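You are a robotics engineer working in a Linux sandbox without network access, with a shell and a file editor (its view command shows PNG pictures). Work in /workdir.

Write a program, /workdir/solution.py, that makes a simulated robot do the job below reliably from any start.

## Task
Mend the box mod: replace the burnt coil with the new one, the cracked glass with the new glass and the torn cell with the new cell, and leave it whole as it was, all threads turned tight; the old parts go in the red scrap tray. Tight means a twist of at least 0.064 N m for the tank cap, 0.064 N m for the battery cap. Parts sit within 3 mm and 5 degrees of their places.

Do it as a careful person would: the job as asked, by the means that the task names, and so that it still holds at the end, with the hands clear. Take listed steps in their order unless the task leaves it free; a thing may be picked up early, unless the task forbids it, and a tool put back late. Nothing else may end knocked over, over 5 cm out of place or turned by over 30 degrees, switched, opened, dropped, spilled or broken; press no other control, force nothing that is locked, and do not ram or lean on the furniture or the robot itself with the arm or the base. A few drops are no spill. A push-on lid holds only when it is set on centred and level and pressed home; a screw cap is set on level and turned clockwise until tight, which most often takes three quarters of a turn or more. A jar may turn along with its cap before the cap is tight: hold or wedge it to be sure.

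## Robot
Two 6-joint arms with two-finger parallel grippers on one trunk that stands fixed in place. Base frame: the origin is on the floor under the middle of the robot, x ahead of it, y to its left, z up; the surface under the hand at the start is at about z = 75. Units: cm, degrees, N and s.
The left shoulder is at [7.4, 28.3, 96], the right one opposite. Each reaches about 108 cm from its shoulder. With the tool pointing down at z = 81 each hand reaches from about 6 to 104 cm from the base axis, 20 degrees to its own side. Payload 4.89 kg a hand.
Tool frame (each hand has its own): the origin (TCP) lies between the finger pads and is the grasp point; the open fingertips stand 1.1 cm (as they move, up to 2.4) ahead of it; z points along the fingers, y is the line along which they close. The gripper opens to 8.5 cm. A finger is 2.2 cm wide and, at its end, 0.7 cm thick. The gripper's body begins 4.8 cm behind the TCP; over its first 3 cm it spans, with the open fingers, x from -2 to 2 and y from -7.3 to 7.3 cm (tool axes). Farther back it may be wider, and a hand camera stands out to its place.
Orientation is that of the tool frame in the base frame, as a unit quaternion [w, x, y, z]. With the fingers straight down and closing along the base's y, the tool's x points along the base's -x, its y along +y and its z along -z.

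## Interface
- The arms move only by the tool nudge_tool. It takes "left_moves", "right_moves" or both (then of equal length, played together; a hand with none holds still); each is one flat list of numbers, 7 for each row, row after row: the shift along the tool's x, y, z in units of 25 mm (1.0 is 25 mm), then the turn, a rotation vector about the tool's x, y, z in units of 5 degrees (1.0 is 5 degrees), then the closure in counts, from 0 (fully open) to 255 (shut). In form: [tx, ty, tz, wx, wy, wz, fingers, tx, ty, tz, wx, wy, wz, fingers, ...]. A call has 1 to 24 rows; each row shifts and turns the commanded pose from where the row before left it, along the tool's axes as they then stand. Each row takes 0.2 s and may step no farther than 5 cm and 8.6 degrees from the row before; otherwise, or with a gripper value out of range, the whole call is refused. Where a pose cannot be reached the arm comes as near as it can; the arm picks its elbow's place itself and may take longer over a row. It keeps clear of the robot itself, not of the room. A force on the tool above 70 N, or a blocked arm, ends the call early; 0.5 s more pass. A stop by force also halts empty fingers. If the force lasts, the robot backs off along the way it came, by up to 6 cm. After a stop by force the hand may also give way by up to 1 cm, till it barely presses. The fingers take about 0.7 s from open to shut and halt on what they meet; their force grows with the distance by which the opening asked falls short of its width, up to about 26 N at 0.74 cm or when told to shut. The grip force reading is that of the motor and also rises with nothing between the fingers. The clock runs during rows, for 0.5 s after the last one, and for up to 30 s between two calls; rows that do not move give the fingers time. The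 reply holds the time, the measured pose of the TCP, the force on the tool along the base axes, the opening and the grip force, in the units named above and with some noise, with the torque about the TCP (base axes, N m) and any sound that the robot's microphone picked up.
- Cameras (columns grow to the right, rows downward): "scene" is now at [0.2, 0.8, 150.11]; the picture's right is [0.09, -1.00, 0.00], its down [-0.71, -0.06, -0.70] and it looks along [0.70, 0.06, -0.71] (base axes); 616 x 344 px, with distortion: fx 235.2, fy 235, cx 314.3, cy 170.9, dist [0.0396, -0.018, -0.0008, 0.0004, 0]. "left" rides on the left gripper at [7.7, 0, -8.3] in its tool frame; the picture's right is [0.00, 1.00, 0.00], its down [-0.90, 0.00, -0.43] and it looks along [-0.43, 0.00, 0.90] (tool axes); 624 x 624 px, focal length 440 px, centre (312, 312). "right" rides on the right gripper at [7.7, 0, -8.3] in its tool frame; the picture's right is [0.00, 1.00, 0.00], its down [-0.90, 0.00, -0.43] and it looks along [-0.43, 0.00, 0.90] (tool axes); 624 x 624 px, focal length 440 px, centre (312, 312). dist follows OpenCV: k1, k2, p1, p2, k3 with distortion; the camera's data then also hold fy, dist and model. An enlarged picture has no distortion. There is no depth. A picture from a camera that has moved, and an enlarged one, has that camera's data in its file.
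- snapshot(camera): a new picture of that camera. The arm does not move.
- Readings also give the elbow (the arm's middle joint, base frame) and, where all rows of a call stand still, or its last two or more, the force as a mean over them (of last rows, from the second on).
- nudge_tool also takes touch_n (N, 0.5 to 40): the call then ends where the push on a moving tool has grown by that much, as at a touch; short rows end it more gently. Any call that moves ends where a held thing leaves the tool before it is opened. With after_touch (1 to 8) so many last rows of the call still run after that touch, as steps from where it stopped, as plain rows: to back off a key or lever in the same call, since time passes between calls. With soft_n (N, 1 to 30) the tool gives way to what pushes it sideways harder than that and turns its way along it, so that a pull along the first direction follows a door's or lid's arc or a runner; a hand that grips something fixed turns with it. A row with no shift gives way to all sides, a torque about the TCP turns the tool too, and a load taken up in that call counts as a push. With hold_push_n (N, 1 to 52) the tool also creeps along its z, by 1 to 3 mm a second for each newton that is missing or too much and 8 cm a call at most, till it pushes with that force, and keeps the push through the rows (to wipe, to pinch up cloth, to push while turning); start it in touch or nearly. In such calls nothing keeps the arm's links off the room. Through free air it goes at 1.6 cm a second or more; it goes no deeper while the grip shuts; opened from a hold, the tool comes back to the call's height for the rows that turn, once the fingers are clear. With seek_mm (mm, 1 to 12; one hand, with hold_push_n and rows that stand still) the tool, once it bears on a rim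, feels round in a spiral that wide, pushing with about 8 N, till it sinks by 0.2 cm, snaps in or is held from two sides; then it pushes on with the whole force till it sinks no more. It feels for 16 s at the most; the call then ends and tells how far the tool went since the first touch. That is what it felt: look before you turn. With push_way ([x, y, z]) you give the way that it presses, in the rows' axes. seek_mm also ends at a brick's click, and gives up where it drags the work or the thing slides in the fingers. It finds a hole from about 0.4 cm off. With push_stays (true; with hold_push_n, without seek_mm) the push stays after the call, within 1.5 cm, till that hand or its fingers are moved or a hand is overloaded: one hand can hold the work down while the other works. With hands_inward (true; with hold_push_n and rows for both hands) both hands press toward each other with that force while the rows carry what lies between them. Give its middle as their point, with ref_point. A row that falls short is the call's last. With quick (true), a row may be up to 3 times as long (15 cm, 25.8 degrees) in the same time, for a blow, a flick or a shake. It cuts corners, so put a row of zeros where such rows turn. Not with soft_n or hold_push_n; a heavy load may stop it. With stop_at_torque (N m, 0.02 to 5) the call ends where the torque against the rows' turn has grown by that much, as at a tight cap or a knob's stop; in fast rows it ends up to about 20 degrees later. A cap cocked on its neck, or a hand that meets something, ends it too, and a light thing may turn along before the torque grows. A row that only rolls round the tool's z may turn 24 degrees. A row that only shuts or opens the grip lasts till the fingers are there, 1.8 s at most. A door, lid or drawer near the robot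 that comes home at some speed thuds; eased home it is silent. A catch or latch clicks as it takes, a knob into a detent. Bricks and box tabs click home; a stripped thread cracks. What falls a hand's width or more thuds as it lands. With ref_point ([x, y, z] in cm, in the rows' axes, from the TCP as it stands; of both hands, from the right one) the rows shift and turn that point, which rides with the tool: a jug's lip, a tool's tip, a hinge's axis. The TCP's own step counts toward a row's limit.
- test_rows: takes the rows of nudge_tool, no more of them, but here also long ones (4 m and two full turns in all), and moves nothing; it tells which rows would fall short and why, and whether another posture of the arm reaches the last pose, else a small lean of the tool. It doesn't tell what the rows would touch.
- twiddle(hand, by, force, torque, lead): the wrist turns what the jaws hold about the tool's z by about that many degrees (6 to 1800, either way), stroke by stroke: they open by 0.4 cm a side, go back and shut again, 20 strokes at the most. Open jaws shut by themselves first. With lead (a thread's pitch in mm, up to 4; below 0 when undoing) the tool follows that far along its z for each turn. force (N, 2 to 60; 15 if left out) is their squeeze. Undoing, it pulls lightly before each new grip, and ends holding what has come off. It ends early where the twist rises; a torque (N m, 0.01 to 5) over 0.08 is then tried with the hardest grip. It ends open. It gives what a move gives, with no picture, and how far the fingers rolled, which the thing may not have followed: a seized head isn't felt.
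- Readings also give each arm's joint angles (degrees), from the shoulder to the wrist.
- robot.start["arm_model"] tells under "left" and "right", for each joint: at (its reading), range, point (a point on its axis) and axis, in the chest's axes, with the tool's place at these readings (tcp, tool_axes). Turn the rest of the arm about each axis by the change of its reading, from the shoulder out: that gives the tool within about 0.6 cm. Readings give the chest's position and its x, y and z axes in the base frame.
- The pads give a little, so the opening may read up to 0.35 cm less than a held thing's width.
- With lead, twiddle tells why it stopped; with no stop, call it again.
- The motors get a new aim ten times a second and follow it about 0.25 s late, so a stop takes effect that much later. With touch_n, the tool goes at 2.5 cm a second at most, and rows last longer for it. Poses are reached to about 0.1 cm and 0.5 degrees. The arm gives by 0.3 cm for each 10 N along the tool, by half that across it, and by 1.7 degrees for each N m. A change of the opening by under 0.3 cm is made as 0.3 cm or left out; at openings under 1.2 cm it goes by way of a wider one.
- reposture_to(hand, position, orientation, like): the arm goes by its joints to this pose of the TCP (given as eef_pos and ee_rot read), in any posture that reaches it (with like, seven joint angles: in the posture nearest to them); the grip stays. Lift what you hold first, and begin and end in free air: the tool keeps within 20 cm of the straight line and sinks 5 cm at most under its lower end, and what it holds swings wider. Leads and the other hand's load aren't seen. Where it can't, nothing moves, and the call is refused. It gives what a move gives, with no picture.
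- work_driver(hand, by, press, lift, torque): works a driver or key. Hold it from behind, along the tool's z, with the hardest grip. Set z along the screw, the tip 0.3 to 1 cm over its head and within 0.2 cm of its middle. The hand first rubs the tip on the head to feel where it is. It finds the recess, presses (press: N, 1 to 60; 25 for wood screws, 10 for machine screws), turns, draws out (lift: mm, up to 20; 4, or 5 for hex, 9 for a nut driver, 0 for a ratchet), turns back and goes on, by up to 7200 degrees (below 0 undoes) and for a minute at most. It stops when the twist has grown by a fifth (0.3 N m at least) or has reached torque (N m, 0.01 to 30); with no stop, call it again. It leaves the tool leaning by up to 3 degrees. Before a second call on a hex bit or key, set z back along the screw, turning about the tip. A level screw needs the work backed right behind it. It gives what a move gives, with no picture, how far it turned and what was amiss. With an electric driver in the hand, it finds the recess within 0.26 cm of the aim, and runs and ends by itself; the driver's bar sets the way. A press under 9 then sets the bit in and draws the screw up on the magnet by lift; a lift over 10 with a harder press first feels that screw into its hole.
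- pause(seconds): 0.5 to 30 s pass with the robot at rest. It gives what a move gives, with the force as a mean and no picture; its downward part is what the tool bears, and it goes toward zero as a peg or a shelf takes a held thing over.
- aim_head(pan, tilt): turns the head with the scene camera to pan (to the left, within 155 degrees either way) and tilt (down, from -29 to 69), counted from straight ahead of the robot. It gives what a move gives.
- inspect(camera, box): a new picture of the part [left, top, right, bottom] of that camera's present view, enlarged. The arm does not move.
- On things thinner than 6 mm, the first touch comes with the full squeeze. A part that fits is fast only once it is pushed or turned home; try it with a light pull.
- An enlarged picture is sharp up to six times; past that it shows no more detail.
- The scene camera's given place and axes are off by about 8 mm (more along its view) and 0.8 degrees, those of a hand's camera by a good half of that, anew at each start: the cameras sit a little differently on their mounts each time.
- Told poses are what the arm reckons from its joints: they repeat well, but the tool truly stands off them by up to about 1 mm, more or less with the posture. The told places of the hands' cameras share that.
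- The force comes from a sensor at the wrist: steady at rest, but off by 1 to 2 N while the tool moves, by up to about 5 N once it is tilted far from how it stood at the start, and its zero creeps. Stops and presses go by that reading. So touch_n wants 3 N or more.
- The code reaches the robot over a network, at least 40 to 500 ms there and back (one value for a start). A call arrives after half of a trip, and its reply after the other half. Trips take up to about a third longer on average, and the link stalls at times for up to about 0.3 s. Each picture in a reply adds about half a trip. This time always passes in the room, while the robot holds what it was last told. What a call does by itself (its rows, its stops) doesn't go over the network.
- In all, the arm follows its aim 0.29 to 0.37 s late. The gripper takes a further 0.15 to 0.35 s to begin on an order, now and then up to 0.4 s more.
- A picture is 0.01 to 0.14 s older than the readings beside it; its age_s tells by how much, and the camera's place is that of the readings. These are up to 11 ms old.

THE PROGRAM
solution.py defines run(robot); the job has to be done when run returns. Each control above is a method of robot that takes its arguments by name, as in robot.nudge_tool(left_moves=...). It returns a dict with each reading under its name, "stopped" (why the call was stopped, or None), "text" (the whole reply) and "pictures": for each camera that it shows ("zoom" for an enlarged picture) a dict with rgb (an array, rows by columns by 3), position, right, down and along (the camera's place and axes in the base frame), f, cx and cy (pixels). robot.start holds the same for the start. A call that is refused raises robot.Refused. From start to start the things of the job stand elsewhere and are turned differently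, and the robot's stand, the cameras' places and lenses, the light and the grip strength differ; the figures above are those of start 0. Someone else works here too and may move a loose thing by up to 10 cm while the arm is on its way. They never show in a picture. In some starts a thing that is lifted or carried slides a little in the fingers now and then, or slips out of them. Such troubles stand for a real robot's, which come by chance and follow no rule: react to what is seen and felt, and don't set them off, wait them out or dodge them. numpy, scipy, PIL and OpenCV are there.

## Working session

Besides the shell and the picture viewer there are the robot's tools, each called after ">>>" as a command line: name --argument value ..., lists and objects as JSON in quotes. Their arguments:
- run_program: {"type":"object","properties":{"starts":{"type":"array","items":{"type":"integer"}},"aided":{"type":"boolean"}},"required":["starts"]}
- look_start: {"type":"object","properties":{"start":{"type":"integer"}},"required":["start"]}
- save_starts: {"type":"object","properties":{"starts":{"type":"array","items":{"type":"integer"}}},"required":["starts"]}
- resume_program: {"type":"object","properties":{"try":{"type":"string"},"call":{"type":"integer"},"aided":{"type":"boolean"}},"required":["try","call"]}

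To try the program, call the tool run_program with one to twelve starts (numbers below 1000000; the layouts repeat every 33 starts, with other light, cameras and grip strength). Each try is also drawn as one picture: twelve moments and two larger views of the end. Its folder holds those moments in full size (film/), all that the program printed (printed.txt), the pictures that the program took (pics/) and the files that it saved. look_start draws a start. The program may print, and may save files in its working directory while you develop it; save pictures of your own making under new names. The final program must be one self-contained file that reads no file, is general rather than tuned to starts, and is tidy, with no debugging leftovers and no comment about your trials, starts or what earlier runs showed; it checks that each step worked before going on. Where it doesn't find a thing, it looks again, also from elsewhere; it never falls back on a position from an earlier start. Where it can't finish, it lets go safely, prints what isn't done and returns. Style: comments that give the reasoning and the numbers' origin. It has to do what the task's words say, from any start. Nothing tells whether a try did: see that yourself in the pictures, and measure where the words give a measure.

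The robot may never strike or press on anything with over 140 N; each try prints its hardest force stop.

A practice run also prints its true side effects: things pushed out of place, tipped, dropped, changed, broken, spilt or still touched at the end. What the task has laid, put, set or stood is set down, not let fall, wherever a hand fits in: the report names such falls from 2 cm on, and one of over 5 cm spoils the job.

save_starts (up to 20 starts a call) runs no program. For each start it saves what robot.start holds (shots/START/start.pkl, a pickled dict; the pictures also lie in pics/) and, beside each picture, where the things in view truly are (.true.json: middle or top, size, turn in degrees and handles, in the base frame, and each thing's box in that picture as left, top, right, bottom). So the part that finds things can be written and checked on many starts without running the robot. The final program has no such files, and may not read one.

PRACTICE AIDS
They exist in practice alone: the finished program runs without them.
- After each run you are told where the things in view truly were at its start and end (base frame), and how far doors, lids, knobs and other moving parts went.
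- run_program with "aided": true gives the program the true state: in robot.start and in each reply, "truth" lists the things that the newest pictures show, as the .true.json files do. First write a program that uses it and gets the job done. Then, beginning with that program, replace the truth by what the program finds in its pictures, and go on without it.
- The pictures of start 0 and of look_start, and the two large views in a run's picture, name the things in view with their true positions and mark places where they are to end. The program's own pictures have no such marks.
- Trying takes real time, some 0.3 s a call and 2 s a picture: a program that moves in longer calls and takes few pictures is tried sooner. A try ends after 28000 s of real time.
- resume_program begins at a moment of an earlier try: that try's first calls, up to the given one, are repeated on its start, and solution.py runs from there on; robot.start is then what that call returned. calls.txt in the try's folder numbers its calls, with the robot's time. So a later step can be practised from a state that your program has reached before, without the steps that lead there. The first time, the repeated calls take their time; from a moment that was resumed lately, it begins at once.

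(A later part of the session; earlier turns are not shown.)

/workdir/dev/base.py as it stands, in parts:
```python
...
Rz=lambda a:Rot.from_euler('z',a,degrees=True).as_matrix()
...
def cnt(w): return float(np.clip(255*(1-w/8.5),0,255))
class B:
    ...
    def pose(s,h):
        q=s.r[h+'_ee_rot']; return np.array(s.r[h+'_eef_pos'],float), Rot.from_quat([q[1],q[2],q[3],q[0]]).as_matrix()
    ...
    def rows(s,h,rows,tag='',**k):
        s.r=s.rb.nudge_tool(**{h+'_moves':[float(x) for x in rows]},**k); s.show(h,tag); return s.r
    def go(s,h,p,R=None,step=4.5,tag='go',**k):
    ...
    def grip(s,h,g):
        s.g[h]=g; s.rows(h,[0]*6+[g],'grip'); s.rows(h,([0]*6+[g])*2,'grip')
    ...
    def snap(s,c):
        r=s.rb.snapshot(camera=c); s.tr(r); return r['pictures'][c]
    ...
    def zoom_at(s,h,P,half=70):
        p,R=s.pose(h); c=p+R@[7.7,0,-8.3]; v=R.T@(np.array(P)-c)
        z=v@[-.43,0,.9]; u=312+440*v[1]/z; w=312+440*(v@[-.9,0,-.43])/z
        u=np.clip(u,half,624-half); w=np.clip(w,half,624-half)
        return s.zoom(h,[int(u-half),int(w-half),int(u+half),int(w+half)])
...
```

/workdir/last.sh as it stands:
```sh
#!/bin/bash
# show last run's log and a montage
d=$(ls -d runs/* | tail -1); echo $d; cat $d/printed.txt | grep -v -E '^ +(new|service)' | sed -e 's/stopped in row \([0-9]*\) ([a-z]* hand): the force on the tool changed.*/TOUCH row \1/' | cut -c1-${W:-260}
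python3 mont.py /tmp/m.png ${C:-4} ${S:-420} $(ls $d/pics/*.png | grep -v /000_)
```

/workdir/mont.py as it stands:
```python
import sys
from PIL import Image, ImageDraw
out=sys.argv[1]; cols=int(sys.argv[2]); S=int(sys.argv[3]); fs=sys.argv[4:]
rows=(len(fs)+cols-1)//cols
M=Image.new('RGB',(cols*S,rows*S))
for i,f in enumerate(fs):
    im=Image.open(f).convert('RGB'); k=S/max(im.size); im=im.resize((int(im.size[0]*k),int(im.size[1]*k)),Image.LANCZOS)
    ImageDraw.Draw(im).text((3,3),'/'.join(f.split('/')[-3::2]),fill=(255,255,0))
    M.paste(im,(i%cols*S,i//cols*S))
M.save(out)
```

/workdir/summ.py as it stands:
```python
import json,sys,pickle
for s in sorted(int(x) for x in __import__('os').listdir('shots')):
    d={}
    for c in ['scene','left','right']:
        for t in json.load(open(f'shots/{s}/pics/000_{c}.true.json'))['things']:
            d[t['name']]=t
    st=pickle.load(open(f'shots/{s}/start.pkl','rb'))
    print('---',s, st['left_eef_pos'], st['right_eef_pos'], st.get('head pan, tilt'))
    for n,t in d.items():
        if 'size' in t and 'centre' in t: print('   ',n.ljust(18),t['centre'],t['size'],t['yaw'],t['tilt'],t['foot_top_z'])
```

>>> resume_program --try "007_start0" --call 81 --aided true

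```text
start 0: the program ran to its end; ended at 254 s after 59 calls; force stops 0; side effects: cell cap is still touched; picture: runs/008_start0/film.png
truly, at the start (base frame, cm): new glass middle [80.0, 26.9, 76.7], turned -86.0 degrees; new cell middle [72.1, 13.6, 78.5], turned 78.0 degrees; new coil middle [69.0, 21.4, 75.6], turned -19.0 degrees; tank cap middle [74.8, 4.7, 88.0], turned -90.0 degrees; battery cap middle [74.8, 0.9, 84.5], turned -90.0 degrees; cracked glass middle [74.8, 4.7, 85.9], turned -90.0 degrees; scrap tray top [76.2, -14.7, 75.7], turned -99.0 degrees; red scrap tray middle [76.2, -14.7, 76.5], turned -99.0 degrees; box mod middle [74.8, 2.8, 80.5], turned -90.0 degrees; service cradle middle [74.8, 2.8, 77.0], turned -90.0 degrees; new parts holder middle [74.8, 22.0, 76.3], turned -90.0 degrees; puff tester's pump knob middle [87.1, -44.0, 78.2], slid to -0.0 (shut 0.0, open 7.8); 12 V socket switch middle [96.4, 46.2, 80.7], turned to -12.0 degrees (shut -12.0, open 12.0)
truly, at the end (base frame, cm): new cell middle [72.1, 13.6, 78.5], turned 78.0 degrees; tank cap middle [62.1, -8.0, 76.9], turned 179.0 degrees; battery cap middle [74.8, 1.0, 84.5], turned 18.0 degrees; burnt coil middle [76.0, -17.1, 77.0], turned -89.0 degrees; cracked glass middle [76.0, -12.0, 77.1], turned -90.0 degrees; scrap tray top [76.2, -14.7, 75.7], turned -99.0 degrees; box mod middle [74.8, 2.8, 80.5], turned -90.0 degrees; service cradle middle [74.8, 2.8, 77.0], turned -90.0 degrees; red scrap tray middle [76.2, -14.7, 76.5], turned -99.0 degrees; new parts holder middle [74.8, 22.0, 76.3], turned -90.0 degrees; assembled e-cigarette's battery middle [97.6, 2.1, 75.8], turned 178.0 degrees; assembled e-cigarette's atomiser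 middle [97.7, 6.0, 75.8], turned 178.0 degrees; assembled e-cigarette's cartridge middle [97.8, 7.8, 75.8], turned 178.0 degrees; USB plug middle [97.4, 14.3, 75.8], turned -123.0 degrees; bare white battery middle [101.4, 0.7, 75.8], turned 176.0 degrees; unscrewed atomiser middle [102.1, 6.4, 75.8], turned 171.0 degrees
truly, parts that move: puff tester's pump knob slides from 0 (shut) to 78 (open) mm: -0 at the start, -0 to -0 on the way, -0 at the end; 12 V socket switch turns from -12 (shut) to 12 (open) degrees: -12 at the start, -12 to -12 on the way, -12 at the end; blister cover turns from 0 (shut) to 120 (open) degrees: -0 at the start, -0 to -0 on the way, -0 at the end
] [0, 0, -5] err [0. 0. 0.] [0.  0.  0.2]
go r t 240.4 [74.79, 0.92, 86.46] rv [ 0.   0.  90.2] F [0.1, -0.3, 0.3] T [0.04, 0.0, 0.02] w 3.96 gf 0.0 None []
fine r t 241.4 [74.79, 0.92, 86.46] rv [ 0.   0.  89.7] F [0.5, -0.7, 0.1] T [0.09, 0.07, 0.01] w 3.96 gf 0.1 None []
grip r t 242.9 [74.8, 0.91, 86.46] rv [ 0.   0.  89.7] F [0.8, -0.7, 0.5] T [0.08, 0.07, 0.0] w 2.74 gf 25.6 None []
grip r t 244.2 [74.8, 0.92, 86.46] rv [ 0.   0.  89.7] F [1.0, -0.5, 0.3] T [0.05, 0.09, 0.0] w 2.74 gf 26.1 None []
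turn r t 245.7 [74.8, 0.92, 86.47] rv [0.000e+00 1.000e-01 1.197e+02] F [0.6, -0.1, 0.7] T [0.0, 0.05, 0.01] w 2.74 gf 26.1 None []
turn r t 247.1 [74.8, 0.91, 86.48] rv [  0.2   0.3 149.7] F [0.1, -0.6, 1.0] T [0.06, 0.02, -0.01] w 2.74 gf 26.2 None []
turn r t 248.6 [74.8, 0.89, 86.49] rv [  0.2   0.2 179.9] F [0.9, -0.7, 0.6] T [0.04, 0.11, 0.0] w 2.74 gf 25.8 None []
turn r t 250.0 [74.75, 0.94, 86.51] rv [  -0.2   -0.5 -162.1] F [0.3, -2.8, 0.1] T [-0.07, -0.02, 0.0] w 2.74 gf 26.1 None ['right hand out of reach, approached as far as the arm can: row 3 (row 3: joint 6 at its end (1 is at the shoulder); short by 0.1 cm and 10.0 degrees)']
turn r t 251.1 [74.75, 0.94, 86.51] rv [  -0.2   -0.7 -162.1] F [0.5, -3.3, 0.0] T [-0.1, 0.01, 0.01] w 2.74 gf 26.1 None ['right hand out of reach, approached as far as the arm can: row 1 (row 1: joint 6 at its end (1 is at the shoulder); short by 0.1 cm and 10.0 degrees)']
turn r t 252.2 [74.74, 0.96, 86.55] rv [  -0.2   -0.8 -162.1] F [0.4, -4.9, 0.7] T [-0.18, 0.0, 0.01] w 2.74 gf 25.9 None ['right hand out of reach, approached as far as the arm can: row 1 (row 1: joint 6 at its end (1 is at the shoulder); short by 0.1 cm and 10.0 degrees)']
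       new glass [80.0, 26.9, 76.7] [2.5, 2.5, 2.8] -86.0 0 [75.3, 78.1]
       new cell [72.1, 13.6, 78.5] [1.8, 1.8, 6.5] 78.0 0 [75.3, 81.8]
       new coil [69.0, 21.4, 75.6] [1.2, 1.2, 2.6] -19.0 90 [75.0, 76.2]
       tank cap [62.1, -8.0, 76.9] [2.5, 2.5, 3.8] 179.0 0 [75.0, 78.8]
       battery cap [74.8, 1.0, 84.5] [2.7, 2.7, 2.3] 18.0 0 [83.4, 85.7]
       burnt coil [76.0, -17.1, 77.0] [1.2, 1.2, 2.6] -89.0 0 [75.7, 78.3]
       cracked glass [76.0, -12.0, 77.1] [2.5, 2.5, 2.8] -90.0 0 [75.7, 78.5]
       box mod [74.8, 2.8, 80.5] [6.8, 3.0, 8.8] -90.0 0 [76.1, 85.0]
       service cradle [74.8, 2.8, 77.0] [13.0, 9.0, 3.4] -90.0 0 [75.3, 78.7]
go r t 253.6 [74.72, 0.97, 86.56] rv [  -0.    -0.8 -162.1] F [2.4, -4.6, 0.4] T [-0.24, -0.09, 0.02] w 2.74 gf 26.0 None []
```

```bash
cd /workdir && head -36 runs/008_start0/printed.txt; cat runs/007_start0/calls.txt | tail -3;  cat runs/008_start0/calls.txt | tail -12
```

```text
[0, 0, 0] (0, 0, 0) err [ 0.   -0.01 -0.02] [ 0.2  0.  -0. ]
[0, 0, 0] (0, 0, 0) err [0. 0. 0.] [0. 0. 0.]
[0.02, 0, 0] (0, 0, 0) err [ 0.07  0.03 -0.03] [0. 0. 0.]
[0.02, 0, 0] (0, 0, 0) err [-0.02  0.   -0.02] [0. 0. 0.]
[0.05, 0, 0] (0, 0, 0) err [-0.05  0.    0.  ] [0. 0. 0.]
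[0.05, 0, 0] (0, 0, 0) err [0.06 0.01 0.01] [0. 0. 0.]
[-0.05, 0, 0] (0, 0, 0) err [-0.04  0.    0.01] [0. 0. 0.]
[-0.05, 0, 0] (0, 0, 0) err [0.04 0.   0.01] [0. 0. 0.]
[0.1, 0, 0] (0, 0, 0) err [-0.    0.   -0.01] [0. 0. 0.]
[-0.1, 0, 0] (0, 0, 0) err [ 0.   -0.02  0.  ] [0. 0. 0.]
[0.1, 0, 0] (0, 0, 0) err [-0.    0.    0.03] [0. 0. 0.]
[0.2, 0, 0] (0, 0, 0) err [-0.05  0.05 -0.04] [-0.   0.2  0. ]
[-0.2, 0, 0] (0, 0, 0) err [ 0.05 -0.02  0.04] [ 0.  -0.2 -0. ]
[0.3, 0, 0] (0, 0, 0) err [-0.01 -0.08 -0.01] [-0.   0.2  0. ]
[-0.3, 0, 0] (0, 0, 0) err [0.01 0.07 0.02] [ 0.  -0.2 -0. ]
[0.5, 0, 0] (0, 0, 0) err [-0.04 -0.05 -0.02] [-0.   0.2  0. ]
[-0.5, 0, 0] (0, 0, 0) err [0.01 0.01 0.  ] [ 0.  -0.2 -0. ]
[1, 0, 0] (0, 0, 0) err [-0.05 -0.02 -0.03] [-0.   0.2  0. ]
[-1, 0, 0] (0, 0, 0) err [0.07 0.02 0.  ] [ 0.  -0.2 -0. ]
[2, 0, 0] (0, 0, 0) err [-0.04  0.01  0.02] [-0.   0.2  0. ]
[-2, 0, 0] (0, 0, 0) err [ 0.04  0.02 -0.03] [ 0.  -0.3  0. ]
[0, 0, -0.2] (0, 0, 0) err [-0.01  0.    0.  ] [-0.   0.2 -0. ]
[0, 0, -0.2] (0, 0, 0) err [ 0.02  0.   -0.  ] [0. 0. 0.]
[0, 0, -0.5] (0, 0, 0) err [-0.03  0.01 -0.01] [-0.   0.2  0. ]
[0, 0, -0.5] (0, 0, 0) err [0.   0.01 0.06] [ 0.  -0.2 -0. ]
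[0, 0, -1] (0, 0, 0) err [ 0.02 -0.02 -0.04] [-0.   0.2  0. ]
[0, 0, 1] (0, 0, 0) err [0.01 0.   0.06] [ 0.  -0.2 -0. ]
[0, 0, 0] [0.1, 0, 0] err [ 0.    0.   -0.03] [-0.1  0.   0. ]
[0, 0, 0] [0.2, 0, 0] err [0. 0. 0.] [-0.2  0.   0. ]
[0, 0, 0] [-0.2, 0, 0] err [0.   0.   0.01] [0.2 0.  0. ]
[0, 0, 0] [0.4, 0, 0] err [0. 0. 0.] [ 0.1  0.2 -0. ]
[0, 0, 0] [-0.4, 0, 0] err [ 0.   -0.01  0.  ] [-0.1 -0.2  0. ]
[0, 0, 0] [1, 0, 0] err [ 0.   -0.01  0.  ] [0.1 0.1 0. ]
[0, 0, 0] [-1, 0, 0] err [0.01 0.01 0.  ] [-0.1 -0.1 -0. ]
[0, 0, 0] [0, 0, 0.4] err [-0.01  0.01  0.  ] [0.  0.  0.1]
[0, 0, 0] [0, 0, -0.4] err [0.   0.   0.01] [ 0.   0.  -0.1]
79 179.9 s inspect
80 180.3 s inspect
81 180.6 s snapshot
129 240.4 s nudge_tool
130 241.4 s nudge_tool
131 242.9 s nudge_tool
132 244.2 s nudge_tool
133 245.7 s nudge_tool
134 247.1 s nudge_tool
135 248.6 s nudge_tool
136 250.0 s nudge_tool
137 251.1 s nudge_tool
138 252.2 s nudge_tool
139 252.4 s snapshot
140 253.6 s nudge_tool
```

```bash
cd /workdir && cat > dev/e4.py <<'E'
def run(robot):
    b=B(robot); R='right'; L='left'
    T=np.array([74.8,4.7,0]); Z=np.array([0,0,1.]); C=np.array([74.8,0.9,0])
    show=b.show; q=lambda *a:None
    tot=90
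    b.zoom_at(L,C+Z*85,50)
    for k in range(12):
        b.show=q
        b.grip(R,cnt(3.4)); b.go(R,C+Z*86.5,Rz(60)@D); b.grip(R,255)
        b.rows(R,[0,0,0,0,0,-3,255]*4); tot+=60
        b.show=show
        b.rows(R,[0,0,-0.12,0,0,0,255]+[0,0,0,0,0,0,255]*3,'pull %d'%tot)
        f=b.r['right_contact_force'][2]
        if k%2==0: b.zoom_at(L,C+Z*85,50)
        if f>-1: break
        b.show=q
        b.rows(R,[0,0,0.12,0,0,0,255])
    b.go(R,C+Z*90,Rz(90)@D,step=0.5)
    b.zoom_at(L,C+Z*86,70)
    b.snap(L)
    b.go(R,[62,-15,93],D)
    b.go(R,[62,-15,80],D)
    b.go(R,[62,-15,77],D,step=0.15,touch_n=3)
    b.grip(R,cnt(4))
    b.go(R,[62,-15,93],D)
    b.go(R,C+Z*93,Rz(90)@D)
    b.zoom_at(R,C+Z*85,60)
    b.snap(R)
E
cat dev/base.py dev/e4.py > solution.py
```

```text
(no output)
```

>>> resume_program --try "008_start0" --call 135 --aided true

```text
start 0: the program ran to its end; ended at 411 s after 106 calls; force stops 0; side effects: none; picture: runs/009_start0/film.png
truly, at the start (base frame, cm): new glass middle [80.0, 26.9, 76.7], turned -86.0 degrees; new cell middle [72.1, 13.6, 78.5], turned 78.0 degrees; new coil middle [69.0, 21.4, 75.6], turned -19.0 degrees; tank cap middle [74.8, 4.7, 88.0], turned -90.0 degrees; battery cap middle [74.8, 0.9, 84.5], turned -90.0 degrees; cracked glass middle [74.8, 4.7, 85.9], turned -90.0 degrees; scrap tray top [76.2, -14.7, 75.7], turned -99.0 degrees; red scrap tray middle [76.2, -14.7, 76.5], turned -99.0 degrees; box mod middle [74.8, 2.8, 80.5], turned -90.0 degrees; service cradle middle [74.8, 2.8, 77.0], turned -90.0 degrees; new parts holder middle [74.8, 22.0, 76.3], turned -90.0 degrees; puff tester's pump knob middle [87.1, -44.0, 78.2], slid to -0.0 (shut 0.0, open 7.8); 12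 V socket switch middle [96.4, 46.2, 80.7], turned to -12.0 degrees (shut -12.0, open 12.0)
truly, at the end (base frame, cm): new glass middle [80.0, 26.9, 76.7], turned -86.0 degrees; new cell middle [72.1, 13.6, 78.5], turned 78.0 degrees; new coil middle [69.0, 21.4, 75.6], turned -19.0 degrees; tank cap middle [62.1, -8.0, 76.9], turned 179.0 degrees; battery cap middle [62.0, -14.9, 76.1], turned -178.0 degrees; burnt coil middle [76.0, -17.1, 77.0], turned -89.0 degrees; cracked glass middle [76.0, -12.0, 77.1], turned -90.0 degrees; torn cell middle [74.8, 0.8, 81.8], turned -90.0 degrees; scrap tray top [76.2, -14.7, 75.7], turned -99.0 degrees; box mod middle [74.8, 2.8, 80.5], turned -90.0 degrees; service cradle middle [74.8, 2.8, 77.0], turned -90.0 degrees; new parts holder middle [74.8, 22.0, 76.3], turned -90.0 degrees; red scrap tray middle [76.2, -14.7, 76.5], turned -99.0 degrees; assembled e-cigarette's battery middle [97.6, 2.1, 75.8], turned 178.0 degrees; assembled e-cigarette's atomiser middle [97.7, 6.0, 75.8], turned 178.0 degrees; assembled e-cigarette's cartridge middle [97.8, 7.8, 75.8], turned 178.0 degrees
truly, parts that move: puff tester's pump knob slides from 0 (shut) to 78 (open) mm: -0 at the start, -0 to -0 on the way, -0 at the end; 12 V socket switch turns from -12 (shut) to 12 (open) degrees: -12 at the start, -12 to -12 on the way, -12 at the end; blister cover turns from 0 (shut) to 120 (open) degrees: -0 at the start, -0 to -0 on the way, -0 at the end
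 2.74 gf 25.7 None []
       new cell [72.1, 13.6, 78.5] [1.8, 1.8, 6.5] 78.0 0 [75.3, 81.8]
       tank cap [62.1, -8.0, 76.9] [2.5, 2.5, 3.8] 179.0 0 [75.0, 78.8]
       battery cap [74.7, 0.9, 88.3] [2.7, 2.7, 2.3] -88.0 0 [87.1, 89.4]
       burnt coil [76.0, -17.1, 77.0] [1.2, 1.2, 2.6] -89.0 0 [75.7, 78.3]
       cracked glass [76.0, -12.0, 77.1] [2.5, 2.5, 2.8] -90.0 0 [75.7, 78.5]
       torn cell [74.8, 0.8, 81.8] [1.8, 1.8, 6.5] -90.0 0 [78.6, 85.1]
       box mod [74.8, 2.8, 80.5] [6.8, 3.0, 8.8] -90.0 0 [76.1, 84.9]
       service cradle [74.8, 2.8, 77.0] [13.0, 9.0, 3.4] -90.0 0 [75.3, 78.7]
go r t 397.4 [62.11, -15.01, 92.92] rv [-0.1  0.   0.1] F [1.4, -0.3, 0.5] T [0.05, 0.21, 0.0] w 2.74 gf 25.9 None []
go r t 398.9 [61.94, -14.91, 79.96] rv [0.  0.  0.1] F [0.2, -0.8, 0.4] T [0.11, 0.02, 0.03] w 2.74 gf 25.7 None []
go r t 402.9 [62.02, -14.93, 77.94] rv [ 0.   0.  -0.3] F [0.1, 0.3, 0.1] T [-0.05, 0.0, 0.01] w 2.74 gf 26.0 stopped in row 16 (right hand): the force on the tool changed by as much as was asked; the commanded pose now lies on the row's line, as far along as the tool got ["stopped in row 16 (right hand): the force on the tool changed by as much as was asked; the commanded pose now lies on the row's line, as far along as the tool got"]
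grip r t 404.3 [62.02, -14.93, 77.94] rv [ 0.   0.  -0.3] F [-0.2, 0.1, 0.1] T [-0.01, -0.04, 0.02] w 4.03 gf 0.1 None []
grip r t 405.6 [62.02, -14.93, 77.94] rv [ 0.   0.  -0.3] F [0.0, 0.3, -0.3] T [-0.05, -0.02, 0.01] w 4.03 gf 0.0 None []
go r t 407.2 [61.93, -15.02, 93.0] rv [ 0.  -0.3  0.1] F [0.2, -0.7, -0.4] T [0.08, 0.03, 0.0] w 4.03 gf 0.1 None []
go r t 410.5 [74.81, 0.9, 92.96] rv [ 0.3  0.1 90.1] F [0.2, -0.9, 0.0] T [0.11, 0.0, 0.01] w 4.03 gf 0.0 None []
       new glass [80.0, 26.9, 76.7] [2.5, 2.5, 2.8] -86.0 0 [75.3, 78.1]
       new cell [72.1, 13.6, 78.5] [1.8, 1.8, 6.5] 78.0 0 [75.3, 81.8]
       new coil [69.0, 21.4, 75.6] [1.2, 1.2, 2.6] -19.0 90 [75.0, 76.2]
       tank cap [62.1, -8.0, 76.9] [2.5, 2.5, 3.8] 179.0 0 [75.0, 78.8]
       battery cap [62.0, -14.9, 76.1] [2.7, 2.7, 2.3] -178.0 0 [75.0, 77.3]
       burnt coil [76.0, -17.1, 77.0] [1.2, 1.2, 2.6] -89.0 0 [75.7, 78.3]
       cracked glass [76.0, -12.0, 77.1] [2.5, 2.5, 2.8] -90.0 0 [75.7, 78.5]
       torn cell [74.8, 0.8, 81.8] [1.8, 1.8, 6.5] -90.0 0 [78.6, 85.1]
       box mod [74.8, 2.8, 80.5] [6.8, 3.0, 8.8] -90.0 0 [76.1, 84.9]
       service cradle [74.8, 2.8, 77.0] [13.0, 9.0, 3.4] -90.0 0 [75.3, 78.7]
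```

```bash
cd /workdir && C=5 S=320 ./last.sh
```

```text
runs/009_start0
pull 150 r t 261.9 [74.79, 0.89, 86.75] rv [ 3.000e-01 -1.000e-01  1.197e+02] F [0.2, -0.3, -1.4] T [0.03, 0.0, 0.0] w 2.74 gf 25.6 None []
pull 210 r t 275.5 [74.79, 0.87, 86.62] rv [ -0.3   0.  120.3] F [0.5, -0.6, -2.0] T [0.06, 0.07, 0.0] w 2.74 gf 25.8 None []
pull 270 r t 288.3 [74.79, 0.81, 86.69] rv [-1.000e-01  1.000e-01  1.197e+02] F [0.0, 0.4, -2.9] T [-0.04, -0.08, -0.01] w 2.74 gf 26.0 None []
pull 330 r t 301.4 [74.76, 0.96, 86.65] rv [1.000e-01 4.000e-01 1.203e+02] F [0.4, -1.3, -2.2] T [0.17, 0.05, 0.0] w 2.74 gf 26.0 None []
pull 390 r t 313.7 [74.78, 0.88, 86.77] rv [-3.000e-01 -1.000e-01  1.197e+02] F [-0.3, 0.2, -2.6] T [0.03, -0.04, 0.0] w 2.74 gf 25.8 None []
pull 450 r t 327.1 [74.8, 0.9, 86.64] rv [  0.    0.3 120. ] F [0.0, -0.4, -2.6] T [0.07, 0.0, 0.01] w 2.74 gf 26.2 None []
pull 510 r t 340.1 [74.8, 0.89, 86.77] rv [-1.000e-01  3.000e-01  1.201e+02] F [0.6, -0.2, -3.4] T [0.05, 0.1, 0.0] w 2.74 gf 25.6 None []
pull 570 r t 353.0 [74.79, 0.89, 86.66] rv [-3.000e-01  1.000e-01  1.203e+02] F [-0.3, -0.2, -2.2] T [0.07, -0.02, 0.0] w 2.74 gf 25.6 None []
pull 630 r t 365.6 [74.8, 0.91, 86.8] rv [  0.4   0.3 119.7] F [0.4, -0.4, -2.9] T [0.03, 0.05, -0.01] w 2.74 gf 25.6 None []
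pull 690 r t 378.4 [74.84, 0.9, 86.7] rv [3.000e-01 1.000e-01 1.198e+02] F [0.3, 0.1, -2.4] T [-0.01, 0.08, 0.0] w 2.74 gf 25.4 None []
pull 750 r t 390.7 [74.87, 0.88, 86.69] rv [  0.    0.6 120.3] F [0.2, -0.7, -0.6] T [0.09, 0.02, 0.0] w 2.74 gf 25.5 None []
go r t 393.4 [74.71, 0.87, 90.05] rv [ 0.3 -0.1 89.8] F [0.3, -0.6, -0.5] T [0.08, 0.04, -0.01] w 2.74 gf 25.7 None []
       tank cap [62.1, -8.0, 76.9] [2.5, 2.5, 3.8] 179.0 0 [75.0, 78.8]
       battery cap [74.7, 0.9, 88.3] [2.7, 2.7, 2.3] -88.0 0 [87.1, 89.4]
       burnt coil [76.0, -17.1, 77.0] [1.2, 1.2, 2.6] -89.0 0 [75.7, 78.3]
       cracked glass [76.0, -12.0, 77.1] [2.5, 2.5, 2.8] -90.0 0 [75.7, 78.5]
       torn cell [74.8, 0.8, 81.8] [1.8, 1.8, 6.5] -90.0 0 [78.6, 85.1]
       box mod [74.8, 2.8, 80.5] [6.8, 3.0, 8.8] -90.0 0 [76.1, 84.9]
go r t 397.4 [62.11, -15.01, 92.92] rv [-0.1  0.   0.1] F [1.4, -0.3, 0.5] T [0.05, 0.21, 0.0] w 2.74 gf 25.9 None []
go r t 398.9 [61.94, -14.91, 79.96] rv [0.  0.  0.1] F [0.2, -0.8, 0.4] T [0.11, 0.02, 0.03] w 2.74 gf 25.7 None []
go r t 402.9 [62.02, -14.93, 77.94] rv [ 0.   0.  -0.3] F [0.1, 0.3, 0.1] T [-0.05, 0.0, 0.01] w 2.74 gf 26.0 TOUCH row 16
grip r t 404.3 [62.02, -14.93, 77.94] rv [ 0.   0.  -0.3] F [-0.2, 0.1, 0.1] T [-0.01, -0.04, 0.02] w 4.03 gf 0.1 None []
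grip r t 405.6 [62.02, -14.93, 77.94] rv [ 0.   0.  -0.3] F [0.0, 0.3, -0.3] T [-0.05, -0.02, 0.01] w 4.03 gf 0.0 None []
go r t 407.2 [61.93, -15.02, 93.0] rv [ 0.  -0.3  0.1] F [0.2, -0.7, -0.4] T [0.08, 0.03, 0.0] w 4.03 gf 0.1 None []
go r t 410.5 [74.81, 0.9, 92.96] rv [ 0.3  0.1 90.1] F [0.2, -0.9, 0.0] T [0.11, 0.0, 0.01] w 4.03 gf 0.0 None []
       tank cap [62.1, -8.0, 76.9] [2.5, 2.5, 3.8] 179.0 0 [75.0, 78.8]
       battery cap [62.0, -14.9, 76.1] [2.7, 2.7, 2.3] -178.0 0 [75.0, 77.3]
       burnt coil [76.0, -17.1, 77.0] [1.2, 1.2, 2.6] -89.0 0 [75.7, 78.3]
       cracked glass [76.0, -12.0, 77.1] [2.5, 2.5, 2.8] -90.0 0 [75.7, 78.5]
       torn cell [74.8, 0.8, 81.8] [1.8, 1.8, 6.5] -90.0 0 [78.6, 85.1]
       box mod [74.8, 2.8, 80.5] [6.8, 3.0, 8.8] -90.0 0 [76.1, 84.9]
```

View /tmp/m.png

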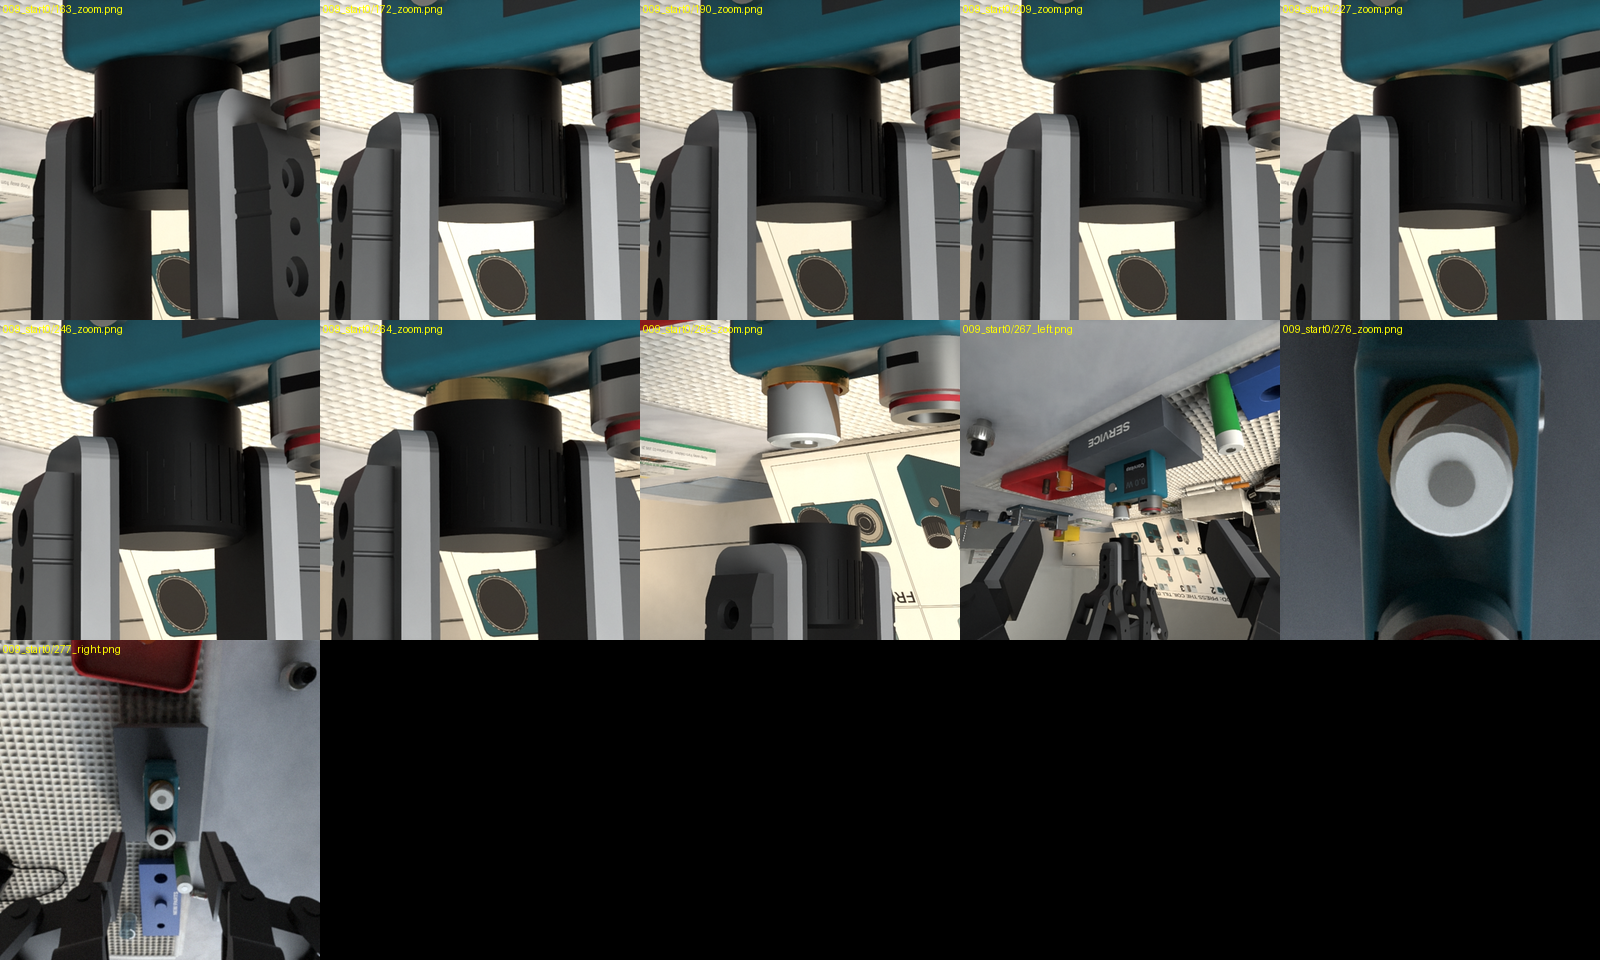

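```bash
cd /workdir
cat > dev/e5.py <<'E'
def run(robot):
    b=B(robot); R='right'; L='left'
    T=np.array([74.8,4.7,0]); Z=np.array([0,0,1.]); C=np.array([74.8,0.9,0]); X=np.array([1.,0,0])
    show=b.show; q=lambda *a:None
    Q=Rz(90)@D
    def exact(p):
        b.show=q
        b.go(R,p,Q)
        for i in range(4):
            if np.linalg.norm((b.pose(R)[0]-p)[:2])<0.025: break
            b.go(R,p+Z*0.2*(i%2==0))
        b.show=show
    def probe(P,z0,z1,offs):
        for o in offs:
            exact(P+Z*z0+X*o)
            p=b.pose(R)[0]
            b.go(R,[p[0],p[1],z1],step=0.1,touch_n=4,tag='probe %.2f'%o)
            b.show=q; p=b.pose(R)[0]; b.go(R,[p[0],p[1],z0],step=1); b.show=show
    b.show=q
    # cell
    exact(C+Z*86.3); b.grip(R,255); b.show=q
    b.go(R,C+Z*92.2,step=0.5)
    b.zoom_at(L,C+Z*85,70); b.zoom_at(R,C+Z*89,100)
    probe(C,92,90.8,[0,0.07,0.14,0.2,-0.1,-0.2])
    b.show=q
    b.go(R,C+Z*93);b.go(R,[76,-14.5,93]);b.zoom_at(R,C+Z*84,70);b.go(R,[78.5,-14.5,86]);b.go(R,[78.5,-14.5,82],step=0.15,touch_n=3); b.grip(R,cnt(3)); b.go(R,[78.5,-14.5,90])
    b.go(R,[76,-17.1,90]); exact(np.array([76,-17.1,79.5])); b.grip(R,255); b.show=q
    b.go(R,[76,-17.1,92]); b.go(R,T+Z*92); b.zoom_at(R,T+Z*89,100)
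    probe(T,89.1,88.2,[0.3,0.2,0.14,0.07,-0.1,-0.2,0])
    exact(T+Z*89.1)
    b.go(R,T+Z*88.5,step=0.1)
    for i in range(14):
        b.rows(R,[0,0,0.04,0,0,0,255]+[0,0,0,0,0,0,255]*2,'press')
        if b.r['right_contact_force'][2]>18: break
    b.snap(L)
    for i in range(12):
        b.rows(R,[0,0,-0.08,0,0,0,255]+[0,0,0,0,0,0,255]*2,'pull')
        if i in(3,4,5): b.snap(L)
E
cat dev/base.py dev/e5.py > solution.py; tail -1 runs/009_start0/calls.txt
```

```text
241 411.1 s snapshot
```

>>> resume_program --try "009_start0" --call 241 --aided true

```text
start 0: the program ran to its end; ended at 604 s after 141 calls; force stops 0; side effects: coil burnt is still touched; picture: runs/010_start0/film.png
truly, at the start (base frame, cm): new glass middle [80.0, 26.9, 76.7], turned -86.0 degrees; new cell middle [72.1, 13.6, 78.5], turned 78.0 degrees; new coil middle [69.0, 21.4, 75.6], turned -19.0 degrees; tank cap middle [74.8, 4.7, 88.0], turned -90.0 degrees; battery cap middle [74.8, 0.9, 84.5], turned -90.0 degrees; cracked glass middle [74.8, 4.7, 85.9], turned -90.0 degrees; scrap tray top [76.2, -14.7, 75.7], turned -99.0 degrees; red scrap tray middle [76.2, -14.7, 76.5], turned -99.0 degrees; box mod middle [74.8, 2.8, 80.5], turned -90.0 degrees; service cradle middle [74.8, 2.8, 77.0], turned -90.0 degrees; new parts holder middle [74.8, 22.0, 76.3], turned -90.0 degrees; puff tester's pump knob middle [87.1, -44.0, 78.2], slid to -0.0 (shut 0.0, open 7.8); 12 V socket switch middle [96.4, 46.2, 80.7], turned to -12.0 degrees (shut -12.0, open 12.0)
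truly, at the end (base frame, cm): new cell middle [72.1, 13.6, 78.5], turned 78.0 degrees; tank cap middle [62.1, -8.0, 76.9], turned 179.0 degrees; battery cap middle [62.0, -14.9, 76.1], turned -178.0 degrees; burnt coil middle [74.9, 4.7, 87.0], turned -89.0 degrees; cracked glass middle [76.0, -12.0, 77.1], turned -90.0 degrees; torn cell middle [78.6, -14.5, 78.9], turned -91.0 degrees; scrap tray top [76.2, -14.7, 75.7], turned -99.0 degrees; box mod middle [74.8, 2.8, 80.5], turned -90.0 degrees; service cradle middle [74.8, 2.8, 77.0], turned -90.0 degrees; new parts holder middle [74.8, 22.0, 76.3], turned -90.0 degrees; red scrap tray middle [76.2, -14.7, 76.5], turned -99.0 degrees; assembled e-cigarette's atomiser middle [97.7, 6.0, 75.8], turned 178.0 degrees; assembled e-cigarette's battery middle [97.6, 2.1, 75.8], turned 178.0 degrees; assembled e-cigarette's cartridge middle [97.8, 7.8, 75.8], turned 178.0 degrees; USB plug middle [97.4, 14.3, 75.8], turned -123.0 degrees; charging lead middle [95.0, 20.2, 75.5]
truly, parts that move: puff tester's pump knob slides from 0 (shut) to 78 (open) mm: -0 at the start, -0 to -0 on the way, -0 at the end; 12 V socket switch turns from -12 (shut) to 12 (open) degrees: -12 at the start, -12 to -12 on the way, -12 at the end; blister cover turns from 0 (shut) to 120 (open) degrees: -0 at the start, -0 to -0 on the way, -0 at the end
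74.8, 2.8, 77.0] [13.0, 9.0, 3.4] -90.0 0 [75.3, 78.7]
pull r t 593.3 [74.85, 4.75, 88.15] rv [-0.3 -0.1 90. ] F [0.6, -0.1, -0.1] T [0.01, 0.07, 0.01] w 1.18 gf 26.1 None []
       new glass [80.0, 26.9, 76.7] [2.5, 2.5, 2.8] -86.0 0 [75.3, 78.1]
       new cell [72.1, 13.6, 78.5] [1.8, 1.8, 6.5] 78.0 0 [75.3, 81.8]
       new coil [69.0, 21.4, 75.6] [1.2, 1.2, 2.6] -19.0 90 [75.0, 76.2]
       tank cap [62.1, -8.0, 76.9] [2.5, 2.5, 3.8] 179.0 0 [75.0, 78.8]
       battery cap [62.0, -14.9, 76.1] [2.7, 2.7, 2.3] -178.0 0 [75.0, 77.3]
       burnt coil [74.9, 4.7, 85.6] [1.2, 1.2, 2.6] -89.0 0 [84.3, 86.9]
       cracked glass [76.0, -12.0, 77.1] [2.5, 2.5, 2.8] -90.0 0 [75.7, 78.5]
       torn cell [78.6, -14.5, 78.9] [1.8, 1.8, 6.5] -91.0 0 [75.7, 82.2]
       box mod [74.8, 2.8, 80.5] [6.8, 3.0, 8.8] -90.0 0 [76.1, 84.9]
       service cradle [74.8, 2.8, 77.0] [13.0, 9.0, 3.4] -90.0 0 [75.3, 78.7]
pull r t 595.1 [74.85, 4.75, 88.33] rv [-0.3 -0.1 90. ] F [0.8, -0.5, -0.4] T [0.07, 0.09, -0.01] w 1.18 gf 26.2 None []
       new glass [80.0, 26.9, 76.7] [2.5, 2.5, 2.8] -86.0 0 [75.3, 78.1]
       new cell [72.1, 13.6, 78.5] [1.8, 1.8, 6.5] 78.0 0 [75.3, 81.8]
       new coil [69.0, 21.4, 75.6] [1.2, 1.2, 2.6] -19.0 90 [75.0, 76.2]
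       tank cap [62.1, -8.0, 76.9] [2.5, 2.5, 3.8] 179.0 0 [75.0, 78.8]
       battery cap [62.0, -14.9, 76.1] [2.7, 2.7, 2.3] -178.0 0 [75.0, 77.3]
       burnt coil [74.9, 4.7, 85.8] [1.2, 1.2, 2.6] -89.0 0 [84.5, 87.1]
       cracked glass [76.0, -12.0, 77.1] [2.5, 2.5, 2.8] -90.0 0 [75.7, 78.5]
       torn cell [78.6, -14.5, 78.9] [1.8, 1.8, 6.5] -91.0 0 [75.7, 82.2]
       box mod [74.8, 2.8, 80.5] [6.8, 3.0, 8.8] -90.0 0 [76.1, 84.9]
       service cradle [74.8, 2.8, 77.0] [13.0, 9.0, 3.4] -90.0 0 [75.3, 78.7]
pull r t 596.9 [74.84, 4.73, 88.52] rv [-0.3 -0.1 90. ] F [0.3, -0.5, -0.2] T [0.06, 0.04, -0.02] w 1.18 gf 26.3 None []
pull r t 598.4 [74.85, 4.77, 88.73] rv [-0.3 -0.1 90. ] F [0.4, -0.9, 0.4] T [0.12, 0.04, -0.02] w 1.18 gf 25.3 None []
pull r t 599.9 [74.85, 4.75, 88.94] rv [-0.3 -0.1 90. ] F [0.3, -1.0, -0.3] T [0.13, 0.02, -0.03] w 1.18 gf 26.1 None []
pull r t 601.3 [74.85, 4.76, 89.13] rv [-0.3 -0.1 90. ] F [-0.7, -1.1, -0.6] T [0.17, -0.12, -0.01] w 1.18 gf 25.6 None []
pull r t 602.8 [74.85, 4.75, 89.35] rv [-0.3 -0.1 90. ] F [0.3, -0.9, 0.0] T [0.13, 0.04, -0.01] w 1.18 gf 25.9 None []
pull r t 604.3 [74.88, 4.75, 89.54] rv [-0.3 -0.1 90. ] F [0.4, -0.2, -0.1] T [0.03, 0.06, -0.01] w 1.18 gf 26.4 None []
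```

```bash
cd /workdir && C=4 S=400 ./last.sh | grep -v -E 'tank cap|battery cap|cracked|torn'
```

```text
runs/010_start0
grip r t 418.2 [74.75, 0.88, 86.33] rv [ 0.3 -0.1 90. ] F [0.5, -1.0, 1.0] T [0.15, 0.02, 0.01] w 1.81 gf 25.2 None []
grip r t 419.4 [74.75, 0.88, 86.33] rv [ 0.1  0.  90. ] F [0.5, -1.0, 0.8] T [0.14, 0.02, 0.01] w 1.81 gf 26.0 None []
probe 0.00 r t 432.1 [74.85, 0.89, 90.87] rv [ 0.1  0.  90. ] F [0.2, -0.4, -0.9] T [0.06, 0.05, 0.03] w 1.81 gf 25.6 None []
probe 0.07 r t 442.3 [74.84, 0.97, 90.89] rv [-0.3  0.4 90. ] F [0.0, -0.3, 0.3] T [0.03, 0.04, 0.02] w 1.81 gf 25.6 None []
probe 0.14 r t 451.7 [74.96, 0.88, 91.39] rv [ 0.1  0.  90. ] F [0.2, -0.6, 0.6] T [0.09, 0.01, 0.02] w 1.81 gf 25.8 TOUCH row 10
probe 0.20 r t 461.0 [74.97, 0.92, 91.39] rv [ 0.1  0.  90. ] F [-0.5, -0.8, 0.9] T [0.11, -0.12, 0.02] w 1.81 gf 25.6 TOUCH row 10
probe -0.10 r t 471.0 [74.76, 0.91, 90.85] rv [-0.1  0.1 90. ] F [-0.4, 0.5, -0.6] T [0.01, -0.13, 0.02] w 1.81 gf 26.0 None []
probe -0.20 r t 477.4 [74.55, 0.9, 91.41] rv [ 0.3 -0.1 90. ] F [0.0, 0.0, 0.8] T [0.01, -0.01, 0.02] w 1.81 gf 26.6 TOUCH row 11
grip r t 501.7 [76.0, -17.08, 79.51] rv [ 0.3 -0.1 90. ] F [0.2, -0.8, 0.2] T [0.1, 0.0, 0.01] w 1.18 gf 26.0 None []
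grip r t 502.9 [76.0, -17.08, 79.51] rv [ 0.3 -0.1 89.8] F [-0.1, -0.5, 0.4] T [0.06, -0.04, 0.01] w 1.18 gf 26.0 None []
probe 0.30 r t 512.5 [75.08, 4.71, 88.72] rv [-0.3  0.3 90. ] F [0.0, -0.3, 0.7] T [0.03, 0.0, 0.01] w 1.18 gf 25.4 TOUCH row 9
probe 0.20 r t 518.2 [75.0, 4.67, 88.7] rv [ 0.3 -0.1 90. ] F [-0.2, -0.4, 1.2] T [0.05, -0.03, 0.01] w 1.18 gf 26.1 TOUCH row 8
probe 0.14 r t 527.2 [74.88, 4.67, 88.61] rv [ 0.3 -0.1 90. ] F [-0.8, -0.3, 0.7] T [0.11, -0.06, 0.0] w 1.18 gf 25.8 TOUCH row 9
probe 0.07 r t 536.2 [74.8, 4.7, 88.6] rv [-0.1  0.1 90.5] F [0.0, 0.0, 0.1] T [0.13, 0.0, 0.0] w 1.18 gf 25.7 TOUCH row 9
probe -0.10 r t 545.0 [74.67, 4.66, 88.71] rv [ 0.3 -0.1 90. ] F [-0.2, -1.1, 1.4] T [0.14, -0.03, 0.03] w 1.18 gf 25.8 TOUCH row 8
probe -0.20 r t 553.8 [74.57, 4.74, 88.71] rv [-0.3  0.3 89.8] F [0.1, -0.9, 1.0] T [0.1, -0.01, 0.0] w 1.18 gf 25.4 TOUCH row 8
probe 0.00 r t 560.1 [74.83, 4.73, 88.19] rv [ 0.3 -0.1 90. ] F [-0.1, -0.9, -0.2] T [0.12, -0.03, 0.02] w 1.18 gf 25.8 None []
go r t 564.6 [74.8, 4.73, 88.56] rv [ 0.3 -0.1 90. ] F [0.1, -0.4, -0.2] T [0.05, -0.01, 0.01] w 1.18 gf 25.7 None []
press r t 566.0 [74.8, 4.72, 88.45] rv [ 0.3 -0.1 90. ] F [0.3, -0.5, 0.2] T [0.08, 0.03, 0.01] w 1.18 gf 25.8 None []
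press r t 567.6 [74.8, 4.75, 88.35] rv [ 0.3 -0.1 90. ] F [0.5, -0.5, 1.1] T [0.07, 0.06, 0.02] w 1.18 gf 25.6 None []
press r t 569.0 [74.81, 4.74, 88.26] rv [ 0.3 -0.1 90. ] F [0.4, -0.4, 0.6] T [0.06, 0.06, 0.01] w 1.18 gf 25.3 None []
press r t 570.5 [74.8, 4.74, 88.17] rv [ 0.3 -0.1 90. ] F [0.7, -0.7, 0.3] T [0.09, 0.09, 0.02] w 1.18 gf 25.6 None []
press r t 572.0 [74.79, 4.73, 88.07] rv [ 0.3 -0.1 90. ] F [0.2, -1.0, 0.4] T [0.13, 0.02, 0.01] w 1.18 gf 26.1 None []
press r t 573.5 [74.79, 4.73, 87.96] rv [ 0.3 -0.1 90. ] F [0.6, -0.6, 0.5] T [0.06, 0.07, 0.0] w 1.18 gf 25.2 None []
press r t 574.9 [74.81, 4.73, 87.87] rv [ 0.3 -0.1 90. ] F [0.0, -0.5, 0.7] T [0.06, -0.01, 0.02] w 1.18 gf 25.9 None []
press r t 576.4 [74.81, 4.73, 87.84] rv [ 0.3 -0.1 90. ] F [0.2, -0.6, 2.5] T [0.07, 0.01, 0.01] w 1.18 gf 25.8 None []
press r t 577.9 [74.81, 4.73, 87.83] rv [ 0.1 -0.1 90. ] F [0.0, -0.8, 4.9] T [0.07, 0.02, 0.02] w 1.18 gf 26.0 None []
press r t 579.3 [74.82, 4.74, 87.83] rv [ 0.1 -0.1 90. ] F [-0.1, -1.0, 6.2] T [0.08, 0.05, 0.01] w 1.18 gf 25.5 None []
press r t 580.9 [74.83, 4.74, 87.82] rv [ 0.1 -0.1 90. ] F [-0.3, -1.4, 8.6] T [0.08, 0.07, 0.02] w 1.18 gf 25.8 None []
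press r t 582.3 [74.84, 4.74, 87.82] rv [ 0.1 -0.1 90. ] F [-0.7, -1.7, 10.2] T [0.09, 0.08, 0.02] w 1.18 gf 25.5 None []
press r t 583.8 [74.85, 4.76, 87.83] rv [-0.3 -0.3 90. ] F [-1.1, 0.8, 11.9] T [0.03, 0.06, 0.0] w 1.18 gf 26.0 None []
press r t 585.3 [74.86, 4.76, 87.82] rv [-0.4 -0.3 89.9] F [-1.7, -1.0, 13.4] T [-0.01, 0.05, 0.0] w 1.18 gf 25.9 None []
       burnt coil [74.9, 4.7, 85.3] [1.2, 1.2, 2.6] -89.0 0 [84.0, 86.6]
       box mod [74.8, 2.8, 80.5] [6.8, 3.0, 8.8] -90.0 0 [76.1, 84.9]
pull r t 587.1 [74.85, 4.75, 87.83] rv [-0.3 -0.1 89.8] F [-0.4, -0.4, 9.5] T [-0.02, 0.05, -0.01] w 1.18 gf 25.9 None []
pull r t 588.5 [74.85, 4.76, 87.84] rv [-0.3 -0.1 89.8] F [-0.4, -0.3, 6.3] T [-0.01, 0.04, 0.0] w 1.18 gf 25.1 None []
pull r t 590.1 [74.85, 4.76, 87.85] rv [-0.3 -0.1 90. ] F [0.5, -0.2, 2.6] T [0.03, 0.06, 0.01] w 1.18 gf 26.4 None []
pull r t 591.5 [74.86, 4.75, 87.92] rv [-0.3 -0.1 90. ] F [0.4, 0.1, 0.1] T [-0.01, 0.04, 0.0] w 1.18 gf 25.4 None []
       burnt coil [74.9, 4.7, 85.4] [1.2, 1.2, 2.6] -89.0 0 [84.1, 86.7]
       box mod [74.8, 2.8, 80.5] [6.8, 3.0, 8.8] -90.0 0 [76.1, 84.9]
pull r t 593.3 [74.85, 4.75, 88.15] rv [-0.3 -0.1 90. ] F [0.6, -0.1, -0.1] T [0.01, 0.07, 0.01] w 1.18 gf 26.1 None []
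       burnt coil [74.9, 4.7, 85.6] [1.2, 1.2, 2.6] -89.0 0 [84.3, 86.9]
       box mod [74.8, 2.8, 80.5] [6.8, 3.0, 8.8] -90.0 0 [76.1, 84.9]
pull r t 595.1 [74.85, 4.75, 88.33] rv [-0.3 -0.1 90. ] F [0.8, -0.5, -0.4] T [0.07, 0.09, -0.01] w 1.18 gf 26.2 None []
       burnt coil [74.9, 4.7, 85.8] [1.2, 1.2, 2.6] -89.0 0 [84.5, 87.1]
       box mod [74.8, 2.8, 80.5] [6.8, 3.0, 8.8] -90.0 0 [76.1, 84.9]
pull r t 596.9 [74.84, 4.73, 88.52] rv [-0.3 -0.1 90. ] F [0.3, -0.5, -0.2] T [0.06, 0.04, -0.02] w 1.18 gf 26.3 None []
pull r t 598.4 [74.85, 4.77, 88.73] rv [-0.3 -0.1 90. ] F [0.4, -0.9, 0.4] T [0.12, 0.04, -0.02] w 1.18 gf 25.3 None []
pull r t 599.9 [74.85, 4.75, 88.94] rv [-0.3 -0.1 90. ] F [0.3, -1.0, -0.3] T [0.13, 0.02, -0.03] w 1.18 gf 26.1 None []
pull r t 601.3 [74.85, 4.76, 89.13] rv [-0.3 -0.1 90. ] F [-0.7, -1.1, -0.6] T [0.17, -0.12, -0.01] w 1.18 gf 25.6 None []
pull r t 602.8 [74.85, 4.75, 89.35] rv [-0.3 -0.1 90. ] F [0.3, -0.9, 0.0] T [0.13, 0.04, -0.01] w 1.18 gf 25.9 None []
pull r t 604.3 [74.88, 4.75, 89.54] rv [-0.3 -0.1 90. ] F [0.4, -0.2, -0.1] T [0.03, 0.06, -0.01] w 1.18 gf 26.4 None []
```

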